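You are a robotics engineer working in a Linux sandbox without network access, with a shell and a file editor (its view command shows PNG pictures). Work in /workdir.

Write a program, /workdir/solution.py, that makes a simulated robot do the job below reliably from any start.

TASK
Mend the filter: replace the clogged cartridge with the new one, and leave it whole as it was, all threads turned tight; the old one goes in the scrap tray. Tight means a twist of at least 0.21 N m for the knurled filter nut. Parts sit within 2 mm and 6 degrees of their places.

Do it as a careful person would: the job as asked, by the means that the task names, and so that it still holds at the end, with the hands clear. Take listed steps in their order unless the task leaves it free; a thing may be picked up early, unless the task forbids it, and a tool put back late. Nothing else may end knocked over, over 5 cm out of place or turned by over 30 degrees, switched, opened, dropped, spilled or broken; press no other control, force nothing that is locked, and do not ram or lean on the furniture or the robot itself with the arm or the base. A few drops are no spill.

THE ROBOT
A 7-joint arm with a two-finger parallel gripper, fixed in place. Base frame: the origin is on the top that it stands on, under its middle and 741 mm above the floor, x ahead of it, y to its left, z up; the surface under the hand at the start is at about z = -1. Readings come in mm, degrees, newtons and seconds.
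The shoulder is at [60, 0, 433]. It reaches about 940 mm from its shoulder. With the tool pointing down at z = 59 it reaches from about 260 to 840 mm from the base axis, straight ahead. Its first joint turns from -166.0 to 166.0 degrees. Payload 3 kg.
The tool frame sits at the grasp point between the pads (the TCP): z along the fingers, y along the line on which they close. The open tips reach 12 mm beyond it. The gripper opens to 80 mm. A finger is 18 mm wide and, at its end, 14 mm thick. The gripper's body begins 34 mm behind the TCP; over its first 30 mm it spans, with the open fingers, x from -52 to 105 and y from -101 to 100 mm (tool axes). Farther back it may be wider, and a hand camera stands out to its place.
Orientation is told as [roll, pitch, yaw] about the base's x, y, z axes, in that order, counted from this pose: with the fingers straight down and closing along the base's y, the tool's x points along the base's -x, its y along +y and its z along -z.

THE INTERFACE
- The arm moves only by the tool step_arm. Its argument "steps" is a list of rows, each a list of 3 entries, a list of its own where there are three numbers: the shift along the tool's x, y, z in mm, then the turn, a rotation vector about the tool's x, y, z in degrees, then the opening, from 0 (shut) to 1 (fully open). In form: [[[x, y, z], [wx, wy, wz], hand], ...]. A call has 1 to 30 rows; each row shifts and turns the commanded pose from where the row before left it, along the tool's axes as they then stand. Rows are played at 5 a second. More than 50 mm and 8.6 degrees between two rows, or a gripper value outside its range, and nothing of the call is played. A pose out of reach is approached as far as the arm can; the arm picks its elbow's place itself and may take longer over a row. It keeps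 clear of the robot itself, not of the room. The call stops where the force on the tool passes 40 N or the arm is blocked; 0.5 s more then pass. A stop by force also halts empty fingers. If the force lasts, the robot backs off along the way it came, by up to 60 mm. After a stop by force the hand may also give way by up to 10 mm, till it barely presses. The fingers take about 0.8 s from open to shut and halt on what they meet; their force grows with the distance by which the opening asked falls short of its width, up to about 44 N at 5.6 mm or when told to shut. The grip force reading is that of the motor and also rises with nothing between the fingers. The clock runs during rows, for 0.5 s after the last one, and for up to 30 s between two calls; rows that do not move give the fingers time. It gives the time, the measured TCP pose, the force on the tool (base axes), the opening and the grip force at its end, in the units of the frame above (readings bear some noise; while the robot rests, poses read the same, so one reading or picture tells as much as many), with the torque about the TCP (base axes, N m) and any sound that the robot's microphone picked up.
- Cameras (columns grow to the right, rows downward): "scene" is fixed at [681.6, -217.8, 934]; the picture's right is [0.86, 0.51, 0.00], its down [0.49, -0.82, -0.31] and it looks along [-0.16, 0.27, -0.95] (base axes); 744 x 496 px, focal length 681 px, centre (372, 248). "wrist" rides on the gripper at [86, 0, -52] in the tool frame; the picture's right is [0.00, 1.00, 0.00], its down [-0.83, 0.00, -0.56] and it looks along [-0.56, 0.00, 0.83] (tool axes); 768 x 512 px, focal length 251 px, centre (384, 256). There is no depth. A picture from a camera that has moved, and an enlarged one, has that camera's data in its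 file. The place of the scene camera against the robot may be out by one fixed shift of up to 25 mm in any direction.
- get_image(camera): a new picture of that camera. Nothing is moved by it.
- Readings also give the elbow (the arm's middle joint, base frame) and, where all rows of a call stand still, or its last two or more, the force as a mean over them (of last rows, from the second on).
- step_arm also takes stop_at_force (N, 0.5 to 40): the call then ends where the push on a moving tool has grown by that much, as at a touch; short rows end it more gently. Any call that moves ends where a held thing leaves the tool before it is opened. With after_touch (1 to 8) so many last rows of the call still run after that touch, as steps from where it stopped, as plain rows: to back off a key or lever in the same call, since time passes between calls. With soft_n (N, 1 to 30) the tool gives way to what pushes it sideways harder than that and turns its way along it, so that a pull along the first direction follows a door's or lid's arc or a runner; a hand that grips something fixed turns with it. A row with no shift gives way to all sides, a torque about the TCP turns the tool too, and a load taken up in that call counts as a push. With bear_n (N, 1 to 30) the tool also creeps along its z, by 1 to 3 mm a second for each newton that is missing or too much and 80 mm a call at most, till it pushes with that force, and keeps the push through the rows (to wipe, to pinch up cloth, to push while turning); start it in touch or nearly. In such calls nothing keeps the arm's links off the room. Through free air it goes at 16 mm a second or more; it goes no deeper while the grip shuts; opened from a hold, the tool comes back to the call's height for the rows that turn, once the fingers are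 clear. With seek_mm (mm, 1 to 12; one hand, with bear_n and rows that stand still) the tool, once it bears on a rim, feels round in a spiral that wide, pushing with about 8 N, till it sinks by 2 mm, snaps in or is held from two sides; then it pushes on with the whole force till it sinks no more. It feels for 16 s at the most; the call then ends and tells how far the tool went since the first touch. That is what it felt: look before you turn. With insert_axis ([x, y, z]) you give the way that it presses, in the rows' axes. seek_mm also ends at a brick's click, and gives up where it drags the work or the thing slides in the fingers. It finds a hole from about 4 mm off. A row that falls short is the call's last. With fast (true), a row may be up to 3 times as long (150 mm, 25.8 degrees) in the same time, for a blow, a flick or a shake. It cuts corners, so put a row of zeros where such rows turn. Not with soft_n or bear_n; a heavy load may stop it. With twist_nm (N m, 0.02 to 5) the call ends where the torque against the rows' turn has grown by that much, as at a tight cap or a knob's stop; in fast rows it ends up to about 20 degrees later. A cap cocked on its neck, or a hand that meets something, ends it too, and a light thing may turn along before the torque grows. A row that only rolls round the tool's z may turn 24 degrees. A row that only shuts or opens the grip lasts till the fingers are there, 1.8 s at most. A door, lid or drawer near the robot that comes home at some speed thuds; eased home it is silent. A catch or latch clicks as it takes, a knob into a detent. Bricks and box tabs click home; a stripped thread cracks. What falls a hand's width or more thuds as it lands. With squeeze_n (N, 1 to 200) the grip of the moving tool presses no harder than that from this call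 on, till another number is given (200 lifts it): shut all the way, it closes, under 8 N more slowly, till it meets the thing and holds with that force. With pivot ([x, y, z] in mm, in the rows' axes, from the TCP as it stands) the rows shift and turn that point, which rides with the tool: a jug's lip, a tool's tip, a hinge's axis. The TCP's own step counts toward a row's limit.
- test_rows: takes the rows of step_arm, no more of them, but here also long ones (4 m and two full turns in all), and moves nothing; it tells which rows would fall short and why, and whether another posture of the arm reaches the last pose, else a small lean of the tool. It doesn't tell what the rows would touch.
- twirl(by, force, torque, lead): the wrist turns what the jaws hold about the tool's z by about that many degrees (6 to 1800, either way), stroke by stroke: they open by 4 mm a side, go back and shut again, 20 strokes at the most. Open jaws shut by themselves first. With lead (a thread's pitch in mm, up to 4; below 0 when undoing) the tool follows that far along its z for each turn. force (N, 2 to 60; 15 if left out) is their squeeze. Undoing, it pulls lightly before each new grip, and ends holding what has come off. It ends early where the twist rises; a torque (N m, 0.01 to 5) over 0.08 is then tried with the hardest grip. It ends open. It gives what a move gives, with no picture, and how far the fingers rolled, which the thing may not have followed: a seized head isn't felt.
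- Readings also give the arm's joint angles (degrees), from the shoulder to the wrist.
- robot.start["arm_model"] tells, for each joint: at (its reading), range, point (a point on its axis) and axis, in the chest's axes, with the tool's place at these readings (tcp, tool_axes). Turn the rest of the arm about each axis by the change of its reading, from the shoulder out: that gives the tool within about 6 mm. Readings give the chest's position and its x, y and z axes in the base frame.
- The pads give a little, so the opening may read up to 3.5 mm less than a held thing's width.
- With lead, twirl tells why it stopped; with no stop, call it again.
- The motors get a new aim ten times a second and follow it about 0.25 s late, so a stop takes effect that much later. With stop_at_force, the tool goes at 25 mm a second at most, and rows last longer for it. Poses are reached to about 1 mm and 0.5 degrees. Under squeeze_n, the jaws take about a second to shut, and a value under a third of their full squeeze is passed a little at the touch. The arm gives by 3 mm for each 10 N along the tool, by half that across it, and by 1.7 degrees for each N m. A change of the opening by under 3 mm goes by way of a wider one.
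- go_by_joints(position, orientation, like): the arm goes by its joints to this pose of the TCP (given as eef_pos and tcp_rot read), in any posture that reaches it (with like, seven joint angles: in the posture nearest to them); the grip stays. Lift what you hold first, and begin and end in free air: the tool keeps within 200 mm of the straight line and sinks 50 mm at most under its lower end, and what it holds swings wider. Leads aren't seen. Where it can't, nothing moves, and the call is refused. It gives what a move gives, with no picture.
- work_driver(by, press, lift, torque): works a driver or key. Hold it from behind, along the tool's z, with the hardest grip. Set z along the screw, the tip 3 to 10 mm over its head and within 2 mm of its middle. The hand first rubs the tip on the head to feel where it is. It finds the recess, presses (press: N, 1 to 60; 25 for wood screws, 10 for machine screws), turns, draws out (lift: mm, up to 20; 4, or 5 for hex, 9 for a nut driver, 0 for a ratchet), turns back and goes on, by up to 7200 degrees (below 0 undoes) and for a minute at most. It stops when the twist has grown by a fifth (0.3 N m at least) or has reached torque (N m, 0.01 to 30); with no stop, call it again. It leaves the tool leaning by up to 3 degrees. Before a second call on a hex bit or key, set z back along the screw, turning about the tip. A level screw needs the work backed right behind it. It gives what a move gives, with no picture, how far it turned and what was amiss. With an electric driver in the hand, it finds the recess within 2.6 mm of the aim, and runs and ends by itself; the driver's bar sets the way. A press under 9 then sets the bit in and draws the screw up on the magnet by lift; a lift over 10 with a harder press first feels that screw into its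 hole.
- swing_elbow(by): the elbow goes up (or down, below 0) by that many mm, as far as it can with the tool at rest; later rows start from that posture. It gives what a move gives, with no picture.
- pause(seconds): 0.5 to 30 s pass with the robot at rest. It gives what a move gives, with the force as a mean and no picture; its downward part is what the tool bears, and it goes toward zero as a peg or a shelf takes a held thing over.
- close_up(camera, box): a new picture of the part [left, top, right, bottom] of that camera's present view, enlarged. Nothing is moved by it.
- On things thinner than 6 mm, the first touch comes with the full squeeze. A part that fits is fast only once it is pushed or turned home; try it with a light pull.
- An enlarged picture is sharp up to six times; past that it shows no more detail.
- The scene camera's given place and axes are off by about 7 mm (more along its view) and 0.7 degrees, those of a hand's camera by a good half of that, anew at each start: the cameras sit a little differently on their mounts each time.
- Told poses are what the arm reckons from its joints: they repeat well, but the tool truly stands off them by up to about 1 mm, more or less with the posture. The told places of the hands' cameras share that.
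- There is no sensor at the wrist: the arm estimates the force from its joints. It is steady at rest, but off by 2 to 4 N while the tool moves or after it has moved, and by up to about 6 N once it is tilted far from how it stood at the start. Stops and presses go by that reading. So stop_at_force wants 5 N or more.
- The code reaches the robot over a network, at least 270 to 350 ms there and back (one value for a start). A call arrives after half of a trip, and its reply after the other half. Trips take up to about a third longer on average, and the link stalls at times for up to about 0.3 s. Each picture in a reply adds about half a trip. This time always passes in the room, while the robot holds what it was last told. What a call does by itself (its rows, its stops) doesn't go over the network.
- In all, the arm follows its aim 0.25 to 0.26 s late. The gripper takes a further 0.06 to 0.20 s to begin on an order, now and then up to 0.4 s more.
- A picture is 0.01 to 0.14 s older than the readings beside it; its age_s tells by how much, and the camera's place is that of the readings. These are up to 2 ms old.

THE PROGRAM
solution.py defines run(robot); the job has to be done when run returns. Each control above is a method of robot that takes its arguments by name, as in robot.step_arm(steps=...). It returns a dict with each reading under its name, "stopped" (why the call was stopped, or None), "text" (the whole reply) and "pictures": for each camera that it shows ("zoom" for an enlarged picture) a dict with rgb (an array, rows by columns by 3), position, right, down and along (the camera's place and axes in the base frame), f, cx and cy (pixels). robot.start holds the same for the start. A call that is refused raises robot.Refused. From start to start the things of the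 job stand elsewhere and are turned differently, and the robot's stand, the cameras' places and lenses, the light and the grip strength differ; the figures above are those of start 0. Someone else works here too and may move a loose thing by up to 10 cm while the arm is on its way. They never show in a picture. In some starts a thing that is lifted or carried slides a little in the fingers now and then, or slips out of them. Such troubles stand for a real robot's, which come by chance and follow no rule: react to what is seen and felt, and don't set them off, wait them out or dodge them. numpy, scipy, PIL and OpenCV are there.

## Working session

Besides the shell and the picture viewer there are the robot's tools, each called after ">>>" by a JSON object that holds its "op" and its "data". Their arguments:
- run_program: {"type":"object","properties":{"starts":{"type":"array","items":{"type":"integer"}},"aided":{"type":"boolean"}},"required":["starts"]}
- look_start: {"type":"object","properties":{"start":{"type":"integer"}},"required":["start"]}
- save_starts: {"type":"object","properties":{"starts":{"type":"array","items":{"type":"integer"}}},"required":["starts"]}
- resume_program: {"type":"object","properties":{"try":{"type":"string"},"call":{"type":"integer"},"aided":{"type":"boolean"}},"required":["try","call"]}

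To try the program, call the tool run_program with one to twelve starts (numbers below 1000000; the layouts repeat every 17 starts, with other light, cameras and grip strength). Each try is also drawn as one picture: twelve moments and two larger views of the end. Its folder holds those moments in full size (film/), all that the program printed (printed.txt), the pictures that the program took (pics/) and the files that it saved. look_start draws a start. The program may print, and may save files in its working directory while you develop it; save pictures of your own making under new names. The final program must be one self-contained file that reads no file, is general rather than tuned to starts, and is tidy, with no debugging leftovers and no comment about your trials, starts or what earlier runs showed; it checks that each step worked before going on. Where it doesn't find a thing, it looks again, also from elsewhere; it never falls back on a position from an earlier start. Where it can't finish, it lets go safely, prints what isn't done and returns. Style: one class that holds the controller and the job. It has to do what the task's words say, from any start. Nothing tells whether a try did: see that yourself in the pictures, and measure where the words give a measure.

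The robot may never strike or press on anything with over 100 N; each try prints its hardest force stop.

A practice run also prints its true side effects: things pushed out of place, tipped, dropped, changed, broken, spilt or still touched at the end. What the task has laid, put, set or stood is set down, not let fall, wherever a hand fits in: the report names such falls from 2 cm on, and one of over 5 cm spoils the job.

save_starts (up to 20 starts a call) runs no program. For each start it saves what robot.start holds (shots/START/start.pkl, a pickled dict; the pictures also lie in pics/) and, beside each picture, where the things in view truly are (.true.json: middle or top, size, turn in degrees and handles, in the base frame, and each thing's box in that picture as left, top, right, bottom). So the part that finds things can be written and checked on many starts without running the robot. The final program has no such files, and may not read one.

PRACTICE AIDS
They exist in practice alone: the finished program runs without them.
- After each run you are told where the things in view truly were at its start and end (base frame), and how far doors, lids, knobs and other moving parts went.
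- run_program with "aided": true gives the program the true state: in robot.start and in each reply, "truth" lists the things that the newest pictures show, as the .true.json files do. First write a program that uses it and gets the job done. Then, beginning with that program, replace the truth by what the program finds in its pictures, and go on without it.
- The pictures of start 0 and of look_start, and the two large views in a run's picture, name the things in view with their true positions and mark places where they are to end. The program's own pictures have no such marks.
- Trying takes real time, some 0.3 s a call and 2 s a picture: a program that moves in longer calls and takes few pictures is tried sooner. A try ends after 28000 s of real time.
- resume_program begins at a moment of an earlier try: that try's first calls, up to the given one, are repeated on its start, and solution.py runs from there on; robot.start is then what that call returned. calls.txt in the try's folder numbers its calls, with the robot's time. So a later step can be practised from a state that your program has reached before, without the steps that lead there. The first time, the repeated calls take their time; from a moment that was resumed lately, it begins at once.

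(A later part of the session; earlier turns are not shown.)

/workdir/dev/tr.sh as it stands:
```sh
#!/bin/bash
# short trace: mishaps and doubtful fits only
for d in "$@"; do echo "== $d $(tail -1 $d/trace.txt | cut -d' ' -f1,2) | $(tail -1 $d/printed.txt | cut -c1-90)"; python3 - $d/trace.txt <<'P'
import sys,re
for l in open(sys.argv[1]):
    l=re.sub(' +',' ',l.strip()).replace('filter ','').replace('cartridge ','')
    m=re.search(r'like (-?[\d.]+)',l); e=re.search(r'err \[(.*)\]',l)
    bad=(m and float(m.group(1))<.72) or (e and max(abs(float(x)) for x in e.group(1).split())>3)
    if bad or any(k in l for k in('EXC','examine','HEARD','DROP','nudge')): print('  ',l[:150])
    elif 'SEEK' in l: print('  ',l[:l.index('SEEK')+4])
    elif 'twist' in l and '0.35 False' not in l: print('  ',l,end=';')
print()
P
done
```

>>> {"op": "run_program", "data": {"starts": [8,10,12], "aided": true}}

```text
start 8: the program ran to its end; ended at 885 s after 536 calls; force stops 0; side effects: none; picture: runs/014_start8/film.png
truly, at the start (base frame, mm): new cartridge middle [520.0, -102.0, 22.0], turned 63.0 degrees; filter cover middle [760.0, -11.0, 61.0], turned 0.0 degrees; knurled filter nut middle [760.0, -11.0, 106.0], turned 0.0 degrees; scrap tray top [700.0, -148.0, 3.0], turned 5.0 degrees; blue cloth middle [391.0, 78.0, 15.0], its own corners [[388.0, 133.0, -1.0], [358.0, 89.0, -1.0], [394.0, -2.0, 1.0], [462.0, 84.0, 0.0]], 24% lying open; red cloth middle [391.0, -98.0, 16.0], its own corners [[452.0, -107.0, -1.0], [380.0, -169.0, 1.0], [343.0, -73.0, -1.0], [341.0, -95.0, 59.0]], 20% lying open
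truly, at the end (base frame, mm): new cartridge middle [536.0, -162.0, 22.0], turned -32.0 degrees; cartridge keeper middle [588.0, 100.0, 6.0], turned -107.0 degrees; filter cover middle [595.0, -19.0, 36.0], turned -22.0 degrees; knurled filter nut middle [663.0, -9.0, 7.0], turned -12.0 degrees; clogged cartridge middle [656.0, 171.0, 22.0], turned -91.0 degrees; scrap tray top [700.0, -148.0, 3.0], turned 5.0 degrees; filter leaflet middle [854.0, 249.0, 131.0], turned -20.0 degrees; blue cloth middle [391.0, 78.0, 15.0], its own corners [[388.0, 133.0, -1.0], [358.0, 89.0, -1.0], [393.0, -2.0, 1.0], [463.0, 85.0, 0.0]], 24% lying open; scrap tray middle [700.0, -148.0, 10.0], turned -175.0 degrees; red cloth middle [391.0, -98.0, 16.0], its own corners [[453.0, -108.0, -1.0], [380.0, -169.0, 1.0], [343.0, -73.0, -1.0], [341.0, -95.0, 59.0]], 20% lying open

start 10: the program ran to its end; ended at 1165 s after 680 calls; force stops 0; side effects: none; picture: runs/014_start10/film.png
truly, at the start (base frame, mm): new cartridge middle [698.0, 197.0, 22.0], turned -39.0 degrees; filter cover middle [710.0, 89.0, 61.0], turned 0.0 degrees; knurled filter nut middle [710.0, 89.0, 106.0], turned 0.0 degrees; scrap tray top [534.0, -60.0, 3.0], turned 88.0 degrees; scrap tray middle [534.0, -60.0, 10.0], turned -92.0 degrees; red cloth middle [341.0, 3.0, 16.0], its own corners [[402.0, -7.0, -1.0], [330.0, -68.0, 1.0], [293.0, 27.0, -1.0], [292.0, 5.0, 59.0]], 20% lying open
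truly, at the end (base frame, mm): new cartridge middle [700.0, 205.0, 22.0], turned -47.0 degrees; cartridge keeper middle [572.0, 59.0, 6.0], turned -4.0 degrees; filter cover middle [536.0, 275.0, 23.0], turned 129.0 degrees; knurled filter nut middle [495.0, 190.0, 7.0], turned -34.0 degrees; clogged cartridge middle [680.0, -39.0, 22.0], turned -135.0 degrees; scrap tray top [534.0, -60.0, 3.0], turned 88.0 degrees; scrap tray middle [534.0, -60.0, 10.0], turned -92.0 degrees; red cloth middle [341.0, 3.0, 16.0], its own corners [[402.0, -7.0, -1.0], [330.0, -68.0, 1.0], [293.0, 27.0, -1.0], [292.0, 5.0, 59.0]], 20% lying open; blue cloth middle [341.0, 178.0, 15.0], its own corners [[338.0, 233.0, -1.0], [308.0, 189.0, -1.0], [344.0, 98.0, 1.0], [412.0, 184.0, 0.0]], 24% lying open

start 12: the program crashed; ended at 275 s after 146 calls; force stops 0; side effects: none; picture: runs/014_start12/film.png
truly, at the start (base frame, mm): new cartridge middle [616.0, 115.0, 22.0], turned 36.0 degrees; filter cover middle [660.0, 39.0, 61.0], turned 0.0 degrees; knurled filter nut middle [660.0, 39.0, 106.0], turned 0.0 degrees; scrap tray top [471.0, -98.0, 3.0], turned 78.0 degrees; blue cloth middle [291.0, 128.0, 15.0], its own corners [[288.0, 183.0, -1.0], [258.0, 139.0, -1.0], [294.0, 48.0, 1.0], [362.0, 134.0, 0.0]], 24% lying open; red cloth middle [291.0, -48.0, 16.0], its own corners [[352.0, -57.0, -1.0], [280.0, -119.0, 1.0], [243.0, -23.0, -1.0], [241.0, -45.0, 59.0]], 20% lying open; scrap tray middle [471.0, -98.0, 10.0], turned -102.0 degrees
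truly, at the end (base frame, mm): new cartridge middle [616.0, 115.0, 22.0], turned 36.0 degrees; cartridge keeper middle [660.0, 39.0, 84.0], turned 0.0 degrees; filter cover middle [660.0, 39.0, 61.0], turned 0.0 degrees; knurled filter nut middle [677.0, -31.0, 7.0], turned -86.0 degrees; scrap tray top [471.0, -98.0, 3.0], turned 78.0 degrees; blue cloth middle [291.0, 128.0, 15.0], its own corners [[288.0, 183.0, -1.0], [258.0, 139.0, -1.0], [294.0, 48.0, 1.0], [362.0, 134.0, 0.0]], 24% lying open; red cloth middle [291.0, -48.0, 16.0], its own corners [[352.0, -57.0, -1.0], [280.0, -119.0, 1.0], [243.0, -23.0, -1.0], [241.0, -45.0, 59.0]], 20% lying open; scrap tray middle [471.0, -98.0, 10.0], turned -102.0 degrees; filter leaflet middle [748.0, 294.0, 131.0], turned -3.0 degrees
Traceback (most recent call last):
  File "solution.py", line 1233, in run
    try: _run(L)
         ~~~~^^^
  File "solution.py", line 1241, in _run
    for p in (NUT,COVER,KEEPER): j.persist(lambda:j.set_aside(p))
                                 ~~~~~~~~~^^^^^^^^^^^^^^^^^^^^^^^
  File "solution.py", line 1139, in persist
    if step():
       ~~~~^^
  File "solution.py", line 1241, in <lambda>
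    for p in (NUT,COVER,KEEPER): j.persist(lambda:j.set_aside(p))
                                                  ~~~~~~~~~~~^^^
  File "solution.py", line 1079, in set_aside
    pose = self.locate(part)
  File "solution.py", line 778, in locate
    pose = self.search(part)
  File "solution.py", line 1215, in _g
    try: r=f(s,*a,**k)
           ~^^^^^^^^^^
  File "solution.py", line 766, in search
    raise RuntimeError(f"the {part.name} is nowhere to be seen")
RuntimeError: the filter nut is nowhere to be seen
```

```bash
cd /workdir && dev/tr.sh runs/014_*
```

```text
== runs/014_start10 DROP RESULT | 
   32 t55 examine new like 0.85 mid [698.5 197.1 21.7] tilt 0.0 | err [ 0.5 0.1 -0.3] 0
   118 t210 confirm cover like 0.70 mid [709.1 89.8 61.2] tilt 1.0 | err [-0.9 0.8 0.2] 0
   163 t0 DROP nut
   176 t301 examine nut like 0.79 mid [533.6 207.4 6.3] tilt 179.1 | err [-0.4 0.4 -0.7] 180
   204 t353 examine nut like 0.88 mid [495.6 190.8 6.5] tilt 0.7 | err [ 0.6 0.8 -0.5] 0
   DROP RESULT nut [495.0, 190.0, 7.0] 0
   234 t408 examine keeper like 0.96 mid [582.5 93.1 6.2] tilt 0.3 | err [0.5 0.1 0.2] 0
   DROP RESULT keeper [582.0, 93.0, 6.0] 0
   242 t424 confirm new like 0.49 NONE | true [698.0, 197.0, 22.0] 0
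   242 t424 EXC the new isn't where it was seen at [698.3 197.3 46.1 -0.2 -30.1]
   255 t446 examine new like 0.86 mid [698.4 196.9 21.5] tilt 0.0 | err [ 0.4 -0.1 -0.5] 0
   DROP RESULT new [698.0, 197.0, 22.0] 0
   267 t0 DROP cover
   267 t471 HEARD thud [594.3 213.6 196.2 -60.2 -90.1] w 65.8
   278 t491 examine cover like 0.89 mid [601.2 128.7 23.2] tilt 89.7 | err [ 0.2 0.7 -0.8] 90
   305 t534 examine cover like 0.91 mid [591.4 203.7 23.3] tilt 90.0 | err [ 0.4 0.7 -0.7] 90
   329 t574 examine cover like 0.92 mid [594.5 213.1 23.4] tilt 90.0 | err [ 0.5 0.1 -0.6] 90
   353 t614 examine cover like 0.90 mid [593.2 213.7 23.2] tilt 90.0 | err [0.2 0.7 0.2] 90
   377 t655 examine cover like 0.90 mid [593.7 213.6 22.9] tilt 90.1 | err [-0.3 0.6 -0.1] 90
   401 t695 examine cover like 0.86 mid [597.8 206.5 22.9] tilt 89.5 | err [-0.2 0.5 -0.1] 89
   425 t735 examine cover like 0.90 mid [593.8 213. 23. ] tilt 89.4 | err [-0.2 -0. -0. ] 89
   449 t776 examine cover like 0.90 mid [593.2 213.7 22.8] tilt 89.4 | err [ 0.2 0.7 -0.2] 89
   473 t816 examine cover like 0.89 mid [593.9 213.3 23.1] tilt 89.4 | err [-0.1 0.3 0.1] 89
   497 t856 examine cover like 0.91 mid [593.4 213.4 22.9] tilt 89.4 | err [ 0.4 0.4 -0.1] 89
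   521 t896 examine cover like 0.89 mid [593.7 213.8 23. ] tilt 89.4 | err [-0.3 -0.2 0. ] 89
   545 t938 examine cover like 0.88 mid [593.1 213.4 23.3] tilt 90.0 | err [ 0.1 0.4 -0.7] 90
   569 t980 examine cover like 0.91 mid [593.2 213.4 23. ] tilt 89.4 | err [ 0.2 0.4 -0. ] 89
   593 t1020 examine cover like 0.91 mid [594.1 212.4 22.7] tilt 89.4 | err [ 0.1 0.4 -0.3] 89
   DROP FAILED too many attempts failed [594.0, 213.0, 23.0] 89
   622 t0 DROP clogged cartridge
   635 t1086 examine clogged like 0.83 mid [683.1 178.2 13.9] tilt 90.0 | err [ 0.1 0.2 -0.1] 90
   662 t1131 examine clogged like 0.92 mid [593.8 225.8 14.3] tilt 89.9 | err [-0.2 0.8 0.3] 90
   DROP RESULT clogged [680.0, -39.0, 22.0] 180

== runs/014_start12 146 t275 | RuntimeError: the filter nut is nowhere to be seen
   31 t51 examine new like 0.83 mid [615.4 114.4 21.4] tilt 0.1 | err [-0.6 -0.6 -0.6] 0
   100 t180 HEARD thud [660.9 36.9 126.7 0.3 125.5] w 43.3
   102 t183 confirm nut like 0.10 NONE | true [677.0, -31.0, 7.0] 180
   102 t183 EXC the nut has left the rod at [ 659.6 36.5 119. 0.5 -100.6]
   114 t205 examine nut like 0.49 NONE | true [677.0, -31.0, 7.0] 180
   123 t221 examine nut like 0.45 NONE | true [677.0, -31.0, 7.0] 180
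   141 t265 examine nut like 0.53 NONE | true [677.0, -31.0, 7.0] 180
   146 t275 EXC the nut is nowhere to be seen at [402.1 155.1 319.4 -0.1 45.1]

== runs/014_start8 DROP RESULT | 
   34 t57 examine new like 0.85 mid [ 519.3 -101.8 21.6] tilt 0.0 | err [-0.7 0.2 -0.4] 0
   126 t224 confirm cover like 0.70 mid [758.5 -11.3 61.2] tilt 1.1 | err [-1.5 -0.3 0.2] 0
   170 t0 DROP nut
   170 t293 HEARD thud [655. 89.3 108.3 50. 89.7] w 45.2
   183 t315 examine nut like 0.59 mid [661.6 -7.1 6.3] tilt 179.5 | err [-0.4 -0.1 -0.7] 180
   183 t315 EXC the nut lies where the hand can't take it at [660.8 -6.2 98. -0.1 150.3]
   DROP FAILED the nut lies where the hand can't take it [662.0, -7.0, 7.0] 180
   197 t0 DROP keeper
   197 t343 HEARD thud [727.4 100.5 190.7 -60. 90.1] w 48.1
   210 t366 examine keeper like 0.93 mid [722.5 139.1 10.8] tilt 115.3 | err [-0.5 0.1 -0.2] 115
   218 t378 confirm keeper like 0.55 mid [722.9 138.9 24. ] tilt 103.6 | err [ 0.9 -0.1 1. ] 89
   237 t410 examine keeper like 0.92 mid [639.1 95.8 10.8] tilt 115.2 | err [ 0.1 -0.2 -0.2] 115
   265 t460 examine keeper like 0.94 mid [587.4 100. 5.9] tilt 0.3 | err [-0.6 -0. -0.1] 0
   DROP RESULT keeper [588.0, 100.0, 6.0] 0
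   277 t0 DROP new cartridge
   277 t483 HEARD thud [656.1 76.5 150.9 -59.8 90. ] w 48.1
   290 t504 examine new like 0.27 NONE | true [526.0, 52.0, 15.0] 90
   297 t518 examine new like 0.87 mid [525.5 52.7 14.8] tilt 89.9 | err [-0.5 0.7 -0.2] 90
   301 t527 confirm new like 0.50 NONE | true [526.0, 52.0, 15.0] 90
   301 t527 EXC the new isn't where it was seen at [523.1 45.4 20.9 -34.9 71.6]
   313 t541 examine new like 0.85 mid [525. 52.2 15.8] tilt 89.1 | err [-1. 0.2 0.8] 90
   315 t544 EXC the arm fell short (out of reach) at [528.6 58.1 98.1 -1. 39.9]
   323 t554 confirm new like 0.50 NONE | true [526.0, 52.0, 15.0] 90
   323 t554 EXC the new isn't where it was seen at [522.3 44. 20.7 -35.2 71.4]
   335 t567 examine new like 0.88 mid [525.6 52.4 15.1] tilt 89.8 | err [-0.4 0.4 0.1] 90
   340 t575 confirm new like 0.50 NONE | true [526.0, 52.0, 15.0] 90
   340 t575 EXC the new isn't where it was seen at [523.6 44.8 20.1 -34.8 71.5]
   352 t589 examine new like 0.87 mid [525.5 52.5 15.1] tilt 89.9 | err [-0.5 0.5 0.1] 90
   354 t592 EXC the arm fell short (out of reach) at [528. 57.7 98. -1. 40.2]
   362 t602 confirm new like 0.50 NONE | true [526.0, 52.0, 15.0] 90
   362 t602 EXC the new isn't where it was seen at [523.3 45.2 20.2 -35.1 71.7]
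   374 t615 examine new like 0.90 mid [525.2 52.3 15.6] tilt 89.5 | err [-0.8 0.3 0.6] 90
   376 t619 EXC the arm fell short (out of reach) at [528.2 58.2 99.3 -1.2 40.4]
   384 t629 confirm new like 0.50 NONE | true [526.0, 52.0, 15.0] 90
   384 t629 EXC the new isn't where it was seen at [522.3 43.6 20.7 -34.8 71.5]
   396 t646 examine new like 0.85 mid [525.8 52.8 14.6] tilt 89.9 | err [-0.2 0.8 -0.4] 90
   429 t693 examine new like 0.85 mid [ 550.8 -162.5 14.7] tilt 89.8 | err [-1.2 0.5 -0.3] 90
   DROP RESULT new [536.0, -162.0, 22.0] 180
   459 t0 DROP cover
   470 t768 examine cover like 0.87 mid [633.9 -67.2 23.5] tilt 89.8 | err [-0.1 0.8 -0.5] 90
   495 t813 examine cover like 0.87 mid [581.7 -41.9 22.9] tilt 89.9 | err [-0.3 0.1 -1.1] 90
   DROP RESULT cover [595.0, -19.0, 36.0] 0
   525 t0 DROP clogged cartridge
   536 t885 examine clogged like 0.86 mid [655.6 171.6 21.5] tilt 0.1 | err [-0.4 0.6 -0.5] 180
   DROP RESULT clogged [656.0, 171.0, 22.0] 180
```

```bash
cd /workdir && ls && ls dev runs && sed -n 1,420p dev/main.py
```

```text
dev
dev_info.py
m.png
m_scene0.png
m_scene1.png
m_scene2.png
m_wrist0.png
m_wrist1.png
m_wrist2.png
mont.py
pics
runs
shots
solution.py
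start0
dev:
aided.py
base0.py
cal.pkl
data.py
devwrap.py
droptest.py
dv.py
ed.py
logwrap.py
main.py
p1.py
t1.py
t2.py
t3.py
t4.py
t5.py
t6.py
t7.py
t8.py
tr.sh
vision.py
vt.py

runs:
002_start3
003_start3
004_start3
005_start3
006_start3
007_start3
008_start0
008_start13
008_start5
009_start0
009_start13
009_start14
009_start2
009_start4
009_start5
009_start8
009_start9
010_start0
011_start0
012_start0
012_start5
013_start1
013_start2
013_start4
013_start5
013_start6
013_start7
014_start10
014_start12
014_start8
"""Replaces the clogged cartridge of the filter, guided by the wrist camera and by touch.

The nut is unscrewed; nut, cover and keeper are set aside; the old cartridge is put in the scrap tray; then the new
cartridge, keeper, cover and nut go on the rod, and the nut is turned tight. Each step begins by looking at its part
and is repeated until the part is seen where it belongs.

Lengths are in mm and angles in degrees, in the base frame unless said otherwise. A stance is a pose of the tool whose
fingers close level: [x, y, z, pitch, yaw], with the yaw counted on past 180 as the wrist winds.
"""
from collections import namedtuple
from itertools import product

import cv2
import numpy as np
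from scipy import ndimage
from scipy.optimize import least_squares
from scipy.spatial import cKDTree
from scipy.spatial.transform import Rotation

Pose = namedtuple("Pose", "foot axis")
View = namedtuple("View", "rgb colours hidden eye axes f centre")
Tray = namedtuple("Tray", "middle axes")
Hold = namedtuple("Hold", "part pose width opening")  # the pose in the tool's frame; the opening that frees the part

# A part is round about its axis.
#   bands: its outline from the foot up, as (height, radius, height, radius, colour)
#   rims:  the circles that show as edges, as (height, radius)
#   seat:  the z of its foot in the whole filter
#   grip:  the height of the TCP over its foot when it is taken from above
#   waist: the height at which the pads take it otherwise
#   lying: its tilt when it rests on its side
Part = namedtuple("Part", "name colour bands rims seat grip waist lying")

PLAIN, RED, ORANGE, BRASS, OLIVE, BLUE = range(6)

NUT = Part("filter nut", BRASS, seat=98, grip=15, waist=10.5, lying=90,
           bands=((0, 8.5, 5, 8.5, BRASS), (5, 14.7, 15.2, 14.7, BRASS), (15.2, 14.7, 16, 14, BRASS)),
           rims=((0, 4.3), (0, 8.5), (5, 8.5), (5.6, 14.7), (15.2, 14.7), (16, 5.3)))
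COVER = Part("filter cover", BLUE, seat=24, grip=62, waist=50, lying=90,
             bands=((0, 25, 70, 25, BLUE), (70, 25, 73, 23.8, BLUE), (73, 23.8, 74, 4.6, BLUE)),
             rims=((0, 22.6), (0, 25), (73, 23.8), (74, 4.6)))
KEEPER = Part("cartridge keeper", ORANGE, seat=77, grip=17, waist=4, lying=116,
              bands=((0, 16.5, 4, 16.5, ORANGE), (4, 11, 15, 11, ORANGE)),
              rims=((0, 4.6), (0, 16.5), (4, 16.5), (4, 11), (15, 11), (15, 4.6)))
NEW = Part("new cartridge", BRASS, seat=31, grip=47.5, waist=30, lying=90,
           bands=((0, 16, 4, 16, PLAIN), (4, 15.3, 42, 15.3, BRASS), (42, 16, 46, 16, PLAIN)),
           rims=((0, 4.6), (0, 16), (4, 16), (42, 16), (46, 16), (46, 4.6)))
OLD = NEW._replace(name="clogged cartridge", colour=OLIVE, bands=tuple((*band[:4], OLIVE) for band in NEW.bands))
SHUT_FILTER = COVER._replace(
    bands=COVER.bands + tuple((74 + h0, r0, 74 + h1, r1, colour) for h0, r0, h1, r1, colour in NUT.bands),
    rims=COVER.rims + tuple((74 + h, r) for h, r in NUT.rims))

UP = np.array([0.0, 0.0, 1.0])
RISE = np.array([0.0, 0.0, 1.0, 0.0, 0.0])
FINGERS_DOWN = np.diag([-1.0, 1.0, -1.0])

TABLE_Z = -1.0
TRAY_SIZE = np.array([110.0, 90.0])
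TRAY_FLOOR_Z, TRAY_RIM_Z = 3.0, 21.0
LEAFLET_WIDTH, LEAFLET_TOP_Z = 420.0, 270.0
ROD_TOP_Z = 111.0
THREAD_START_Z = 106.0  # the foot of a nut that only rests on the rod
THREAD_PITCH = 1.25
FILTER_BASE = (((-40, -32, 0), (40, 32, 23)), ((-61, -11, 0), (61, 11, 5)),  # boxes about the rod
               ((-27, 32, 4), (-13, 52, 19)), ((13, 32, 4), (27, 52, 19)))
RED_PLUGS = ((-20, 46, 14), (20, 46, 14))

SHOULDER = np.array([60.0, 0.0, 433.0])
FULL_OPENING = 80.0
FINGER_TIP = 12.0
YAW_RANGE = (-100, 190)
STROKE = (-100, 125)  # the yaws between which the nut is turned
DRIFT_GAIN = 0.3  # how far each move draws the reckoned commanded pose toward the measured one
TRAVEL_MARGIN = 13.0
TRAVEL_Z = 110.0  # the empty hand passes over any loose part at this height
SURVEY_Z = 325.0
LOOKOUTS = ((-130, -70, 280, 0, 0), (-130, 60, 280, 0, 0), (-20, -130, 250, 0, 90), (70, -20, 250, 0, 180),
            (-330, -40, 280, 0, 0), (0, 70, 280, 0, -90), (-150, -100, 280, 0, 180), (130, -60, 250, 0, 0),
            (-260, 120, 320, 0, 45))  # stances about a place from which to look for a thing
TOUCH_N = 6
SEATED_NM, TIGHT_NM, FINAL_NM = 0.35, 0.42, 0.58  # well over the 0.21 N m asked for, as the torque is only estimated
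ATTEMPTS = 14


# Geometry

def unit(vectors):
    return vectors / np.maximum(np.linalg.norm(vectors, axis=-1, keepdims=True), 1e-9)


def distance(first, second):
    return np.linalg.norm(np.subtract(first, second), axis=-1)


def tilt_of(axis):
    return np.degrees(np.arccos(np.clip(axis[..., 2], -1, 1)))


def turned_axes(yaw):
    return Rotation.from_rotvec(yaw * UP, degrees=True).as_matrix()


def tool_axes(pitch, yaw):
    return turned_axes(yaw) @ Rotation.from_rotvec([0, pitch, 0], degrees=True).as_matrix() @ FINGERS_DOWN


def frame_about(axis):
    """Right-handed axes (as columns) whose third is the given one."""
    first = unit(np.cross([0.0, 1.0, 0.0] if abs(axis[1]) < 0.9 else [1.0, 0.0, 0.0], axis))
    return np.column_stack([first, np.cross(axis, first), axis])


def seen_from(pose, origin, axes):
    return Pose((pose.foot - origin) @ axes, pose.axis @ axes)


def circle(height, radius, count):
    angles = np.linspace(0, 2 * np.pi, count, endpoint=False)
    return np.column_stack([radius * np.cos(angles), radius * np.sin(angles), np.full(count, height)])


def lattice(low, high, spacing):
    """Points that fill a box."""
    ticks = [np.linspace(a, b, 1 + int(np.ceil((b - a) / spacing))) for a, b in zip(low, high)]
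    return np.stack(np.meshgrid(*ticks, indexing="ij"), axis=-1).reshape(-1, len(low))


def corners_of(boxes):
    boxes = np.reshape(boxes, (-1, 2, 3))
    return boxes[:, list(product((0, 1), repeat=3)), (0, 1, 2)].reshape(-1, 3)


def length_of(part):
    return part.bands[-1][2]


def radius_of(part):
    return max(band[1] for band in part.bands)


def middle_of(part, pose):
    return pose.foot + pose.axis * length_of(part) / 2


def flipped(part, pose):
    return Pose(pose.foot + pose.axis * length_of(part), -pose.axis)


def surface_of(part, pose):
    rings = [circle(h, r, 20) for h0, r0, h1, r1, _ in part.bands
             for h, r in np.linspace((h0, r0), (h1, r1), 2 + int((h1 - h0) / 12))]
    return pose.foot + np.vstack(rings) @ frame_about(pose.axis).T


def walls_of(tray):
    points = lattice([*-TRAY_SIZE / 2, 9], [*TRAY_SIZE / 2, TRAY_RIM_Z], 6)
    return tray.middle + points[(np.abs(points[:, :2]) > TRAY_SIZE / 2 - 1).any(axis=1)] * [0.98, 0.98, 1] @ tray.axes.T


def within_tray(tray, point):
    return tray is not None and (np.abs((point - tray.middle) @ tray.axes)[:2] < TRAY_SIZE / 2).all()


def finger_boxes(opening):
    """The fingers as boxes in the tool's frame."""
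    inner = opening / 2
    finger = np.array([((-9.5, inner, -10), (9.5, inner + 14.5, FINGER_TIP)),
                       ((-11, inner + 2, -24), (11, inner + 21, -10)),
                       ((-11, inner + 2, -40), (11, inner + 28, -24))])
    return np.vstack([finger, np.sort(finger * [1, -1, 1], axis=1)])


def clearance(boxes, stance, points):
    """The least distance between boxes that ride with the tool and the points."""
    local = ((points - stance[:3]) @ tool_axes(*stance[3:])).T
    outside = np.maximum(0, np.maximum(boxes[:, 0, :, None] - local, local - boxes[:, 1, :, None]))
    return np.sqrt((outside ** 2).sum(axis=1).min(initial=1e6))


def clear_height(boxes, stance, points):
    """The lowest z at which a stance keeps the travel margin to the points and the table."""
    lowest = TABLE_Z + TRAVEL_MARGIN - (corners_of(boxes) @ tool_axes(*stance[3:])[2]).min()
    z = SURVEY_Z
    while z > lowest:
        spare = clearance(boxes, np.r_[stance[:2], z, stance[3:]], points) - TRAVEL_MARGIN
        if spare < 1.5:
            return z
        z -= spare
    return lowest


def in_reach(stance):
    wrist = stance[:3] - 207 * tool_axes(*stance[3:])[:, 2]
    return distance(wrist, SHOULDER) < 790 and min(np.hypot(*wrist[:2]), np.hypot(*stance[:2])) > 270


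def subdivide(stances, step, turn):
    """The stances, no farther apart than `step` and `turn`, that lead from the first through the others."""
    legs = np.diff(stances, axis=0)
    rows = np.maximum(np.linalg.norm(legs[:, :3], axis=1) / step, np.linalg.norm(legs[:, 3:], axis=1) / turn)
    marks = np.r_[0, np.cumsum(rows + 1e-9)]
    ticks = np.linspace(0, marks[-1], 1 + int(np.ceil(marks[-1])))[1:]
    return np.column_stack([np.interp(ticks, marks, column) for column in np.transpose(stances)])


def best_release(part, held, boxes):
    """The pitch at which a part, posed so in the tool's frame, is best set down, and the cost of that.

    The cost is 0 for standing it upright; it grows for lying or upside down, and with what is left to tip or sink.
    """
    pitches = np.arange(-50, 58.1, 0.5)
    ups = np.column_stack([np.sin(np.radians(pitches)), 0 * pitches, -np.cos(np.radians(pitches))])
    tilts = np.degrees(np.arccos(np.clip(ups @ held.axis, -1, 1)))
    sink = np.maximum(0, (surface_of(part, held) @ ups.T).min(axis=0) - (corners_of(boxes) @ ups.T).min(axis=0))
    settles_from = 0.6 * np.degrees(np.arctan2(part.bands[0][1], length_of(part) / 2))
    costs = np.min([np.abs(tilts - rest) + rank * settles_from for rank, rest in enumerate((0, part.lying, 180))], 0)
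    costs += 0.15 * sink ** 2 + 0.02 * np.abs(pitches)
    return pitches[costs.argmin()], costs.min()


# Pictures

def colour_cast(rgb):
    """The tint of the bright, nearly grey surfaces of a picture."""
    pixels = rgb[::4, ::4].reshape(-1, 3).astype(np.float32) + 1
    pixels = pixels[(pixels.min(1) > 0.62 * pixels.max(1)) & (pixels.max(1) < 245)]
    pixels = pixels[pixels.sum(1) >= np.median(pixels.sum(1))]
    return np.median(pixels / pixels.mean(1, keepdims=True), axis=0)


def classify(rgb):
    """The colour class of each pixel of a white-balanced picture."""
    hue, saturation, value = cv2.split(cv2.cvtColor(cv2.GaussianBlur(rgb, (0, 0), 0.8), cv2.COLOR_RGB2HSV))
    chroma = saturation * value
    vivid = (saturation > 0.36) & (chroma > 7)
    colours = np.zeros(hue.shape, np.uint8)
    colours[(hue > 44) & (hue < 85) & (saturation > 0.17) & (chroma > 3) & (value < 150)] = OLIVE
    colours[vivid & ((hue > 340) | (hue <= 10.5))] = RED
    colours[vivid & (hue > 10.5) & (hue <= 25)] = ORANGE
    colours[vivid & (hue > 25) & (hue <= 44)] = BRASS
    colours[(hue > 195) & (hue < 235) & (saturation > 0.27) & (chroma > 6)] = BLUE
    return colours


def remounted(view, mount):
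    """The view with its camera shifted along and turned about its own axes by the six numbers of `mount`."""
    turn = Rotation.from_rotvec(mount[3:], degrees=True).as_matrix()
    return view._replace(eye=view.eye + view.axes @ mount[:3], axes=view.axes @ turn)


def project(view, points):
    local = (np.asarray(points) - view.eye) @ view.axes
    return view.centre + view.f * local[..., :2] / np.maximum(local[..., 2:], 5.0)


def rays(view, pixels):
    flat = (np.asarray(pixels) - view.centre) / view.f
    return unit(np.concatenate([flat, np.ones_like(flat[..., :1])], axis=-1) @ view.axes.T)


def at_height(view, pixels, z):
    """Where the lines of sight through these pixels come down to height z."""
    sight = rays(view, pixels)
    return view.eye + sight * (z - view.eye[2]) / np.minimum(sight[..., 2:], -0.01)


def triangulate(first, first_pixels, second, second_pixels):
    """The points where pairs of lines of sight pass each other, and by how much they miss."""
    a, b = rays(first, first_pixels), rays(second, second_pixels)
    base, normal = second.eye - first.eye, np.cross(a, b)
    depth = (np.cross(base, b) * normal).sum(axis=-1) / np.maximum((normal ** 2).sum(axis=-1), 1e-9)
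    miss = unit(normal) @ base
    return first.eye + a * depth[..., None] + unit(normal) * miss[..., None] / 2, np.abs(miss)


def sample(image, pixels, interpolation=cv2.INTER_NEAREST, outside=0):
    return cv2.remap(image, pixels.astype(np.float32), None, interpolation, borderValue=outside)


def fill_hull(image, pixels, value):
    corners = np.round(np.clip(pixels, -4000, 4000) * 16).astype(np.int32)
    cv2.fillConvexPoly(image, cv2.convexHull(corners), int(value), shift=4)


# Fitting a part to pictures

def paint(view, part, pose):
    """The colour classes that the part would give the picture."""
    image = np.zeros_like(view.colours)
    frame = frame_about(pose.axis)
    eye_height = (view.eye - pose.foot) @ pose.axis
    for h0, r0, h1, r1, colour in sorted(part.bands, key=lambda b: min(eye_height - b[0], b[2] - eye_height)):
        ends = np.vstack([circle(h0, r0, 40), circle(h1, r1, 40)])
        fill_hull(image, project(view, pose.foot + ends @ frame.T), colour)
    return image


def visible_edges(part, pose, eye):
    """Points on the rims and flanks of the part that the eye can see, and the edges' directions there."""
    frame = frame_about(pose.axis)
    eye = (eye - pose.foot) @ frame
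    points = [circle(h, r, int(24 + 3 * r)) for h, r in part.rims]
    tangents = [np.cross(UP, rim) for rim in points]
    bearing, away = np.arctan2(eye[1], eye[0]), np.hypot(eye[0], eye[1])
    for h0, r0, h1, r1, _ in part.bands:
        if r0 == r1 and away > r0 + 1:
            heights = np.arange(h0 + 0.6, h1, 1.2)
            for angle in bearing + np.array([-1, 1]) * np.arccos(r0 / away):
                points.append(np.outer(heights, UP) + [r0 * np.cos(angle), r0 * np.sin(angle), 0])
                tangents.append(np.tile(UP, (len(heights), 1)))
    points, tangents = np.vstack(points), unit(np.vstack(tangents))
    way = points[:, None] + np.geomspace(0.7, 110, 26)[:, None] * unit(eye - points)[:, None]
    profile = np.array(part.bands)[:, :4].reshape(-1, 2)
    solid = np.interp(way[..., 2], profile[:, 0], profile[:, 1], left=0, right=0)
    seen = (np.hypot(way[..., 0], way[..., 1]) > solid - 0.15).all(axis=1)
    return pose.foot + points[seen] @ frame.T, tangents[seen] @ frame.T


def match_edges(view, part, pose, reach, by_colour):
    """Looks up to `reach` mm across each edge of the part for its counterpart in the picture.

    Gives the edge points, the normals of the planes of sight in which they were found, how far they lie off
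    these planes, and how clear each find is (0 to 1).
    """
    points, tangents = visible_edges(part, pose, view.eye)
    pixels = project(view, points)
    across = unit(project(view, points + 0.1 * tangents) - pixels)[:, ::-1] * [1, -1]
    scale = view.f / max((middle_of(part, pose) - view.eye) @ view.axes[:, 2], 30)
    span = max(reach * scale, 1.5)
    offsets = np.arange(-np.ceil(span) - 3, np.ceil(span) + 3.1, 1.0 if by_colour else 0.5)
    lines = pixels[:, None] + offsets[:, None] * across[:, None]
    usable = sample(view.hidden, pixels[:, None], outside=1)[:, 0] == 0
    if by_colour:
        sides = sample(paint(view, part, pose), pixels[:, None] + np.array([[-1.6], [1.6]]) * across[:, None])
        before, after = sides[:, :1], sides[:, 1:]
        usable &= sides[:, 0] != sides[:, 1]
        found = sample(view.colours, lines)
        step = ((found == after) & (after != PLAIN)).astype(float) - ((found == before) & (before != PLAIN))
        width = max(1.0, 0.6 * scale)
        strength = 2.5 * width * ndimage.gaussian_filter1d(step, width, axis=1, order=1, mode="nearest") - 0.3
    else:
        slope = ndimage.gaussian_filter1d(sample(view.rgb, lines, cv2.INTER_LINEAR), 1.8, axis=1, order=1,
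                                          mode="nearest")
        strength = np.linalg.norm(slope, axis=2) / 3 - 0.25
    best = 1 + np.argmax((strength * np.exp(-(offsets / span) ** 2))[:, 1:-1], axis=1)
    low, peak, high = (strength[np.arange(len(best)), best + k] for k in (-1, 0, 1))
    shift = np.clip((high - low) / np.maximum(2 * (2 * peak - low - high), 1e-6), -1, 1)
    pixels = pixels + (offsets[best] + shift * (offsets[1] - offsets[0]))[:, None] * across
    normals = unit(np.cross(rays(view, pixels), tangents))
    errors = ((points - view.eye) * normals).sum(axis=1)
    return points[usable], normals[usable], errors[usable], np.clip(peak, 0, 1)[usable]


ROUGH = ((8, True), (5, True), (3, True))
NEAR = ((4, False), (3, False), (2, False))
FINE = ((1.2, False), (0.8, False), (0.5, False), (0.5, False))


def fit_pose(views, part, pose, shift, lean, stages=ROUGH + FINE):
    """Moves the part onto its edges in the views.

    `shift` (mm) and `lean` (degrees) tell how uncertain the given pose is, along and about the base's axes.
    """
    stiffness = 1 / np.concatenate([np.broadcast_to(shift, 3), np.radians(np.broadcast_to(lean, 3))]) ** 2
    total = np.zeros(6)
    for reach, by_colour in stages:
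        middle = middle_of(part, pose)
        matches = [match_edges(view, part, pose, reach, by_colour) for view in views]
        points, normals, errors, clarity = map(np.concatenate, zip(*matches))
        jacobian = np.hstack([normals, np.cross(points - middle, normals)])
        step = np.zeros(6)
        for tolerance in reach * np.array([0.8, 0.5, 0.3, 0.25, 0.25]):
            weights = clarity / (1 + ((errors + jacobian @ step) / tolerance) ** 2) / reach
            step = np.linalg.solve(jacobian.T * weights @ jacobian + np.diag(stiffness),
                                   -jacobian.T @ (weights * errors) - stiffness * total)
        total += step
        axis = Rotation.from_rotvec(step[3:]).apply(pose.axis)
        pose = Pose(middle + step[:3] - axis * length_of(part) / 2, axis)
    return pose


def colour_match(view, part, pose):
    """1 where the part's colours fill its outline and end there; 0 or less where they don't, or it is out of view."""
    painted = paint(view, part, pose)
    clear = view.hidden == 0
    inside = (painted != PLAIN) & clear
    if inside.sum() < 12:
        return 0.0
    size = 2 * int(1.5 + 0.06 * np.sqrt(inside.sum())) + 1
    grown = cv2.dilate(painted, np.ones((size, size), np.uint8))
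    border = (grown != painted) & clear
    spill = (view.colours == grown)[border].sum() / max(border.sum(), 1)
    return (view.colours == painted)[inside].mean() - spill


def edge_match(view, part, pose):
    """The share of the part's edges that the picture shows where they should be."""
    _, _, errors, clarity = match_edges(view, part, pose, 1.0, False)
    tolerance = max(0.3, 0.6 * np.linalg.norm(pose.foot - view.eye) / view.f)
    return ((np.abs(errors) < tolerance) & (clarity > 0.15)).sum() / max(len(errors), 60)


def likeness(views, part, pose):
    return np.mean([colour_match(view, part, pose) + edge_match(view, part, pose) for view in views]) / 2


def refine_pose(view, part, pose, lean):
    """The best fit near the pose, from which the part may also have slid down."""
    fits = [fit_pose([view], part, pose, 5, lean, stages + FINE) for stages in (ROUGH, NEAR)]
    fits += [fit_pose([view], part, pose._replace(foot=pose.foot - slide * UP), 5, lean, NEAR[2:] + FINE)
             for slide in range(-3, int(length_of(part) / 4) + 3, 3)]
    return max(fits, key=lambda fit: edge_match(view, part, fit) + 0.4 * colour_match(view, part, fit))


def identify_pose(views, part, middle):
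    """The pose that best explains the views, of a part that may lie any way round, and its likeness."""
    axes = [UP, -UP, *circle(0, 1, 8), *circle(0.77, 0.64, 4), *circle(-0.6, 0.8, 5)]
    poses = [fit_pose(views, part, Pose(middle - axis * length_of(part) / 2, axis), 20, 30, ((14, True),) + ROUGH)
             for axis in unit(np.array(axes))]
    poses.sort(key=lambda pose: -sum(colour_match(view, part, pose) for view in views))
```

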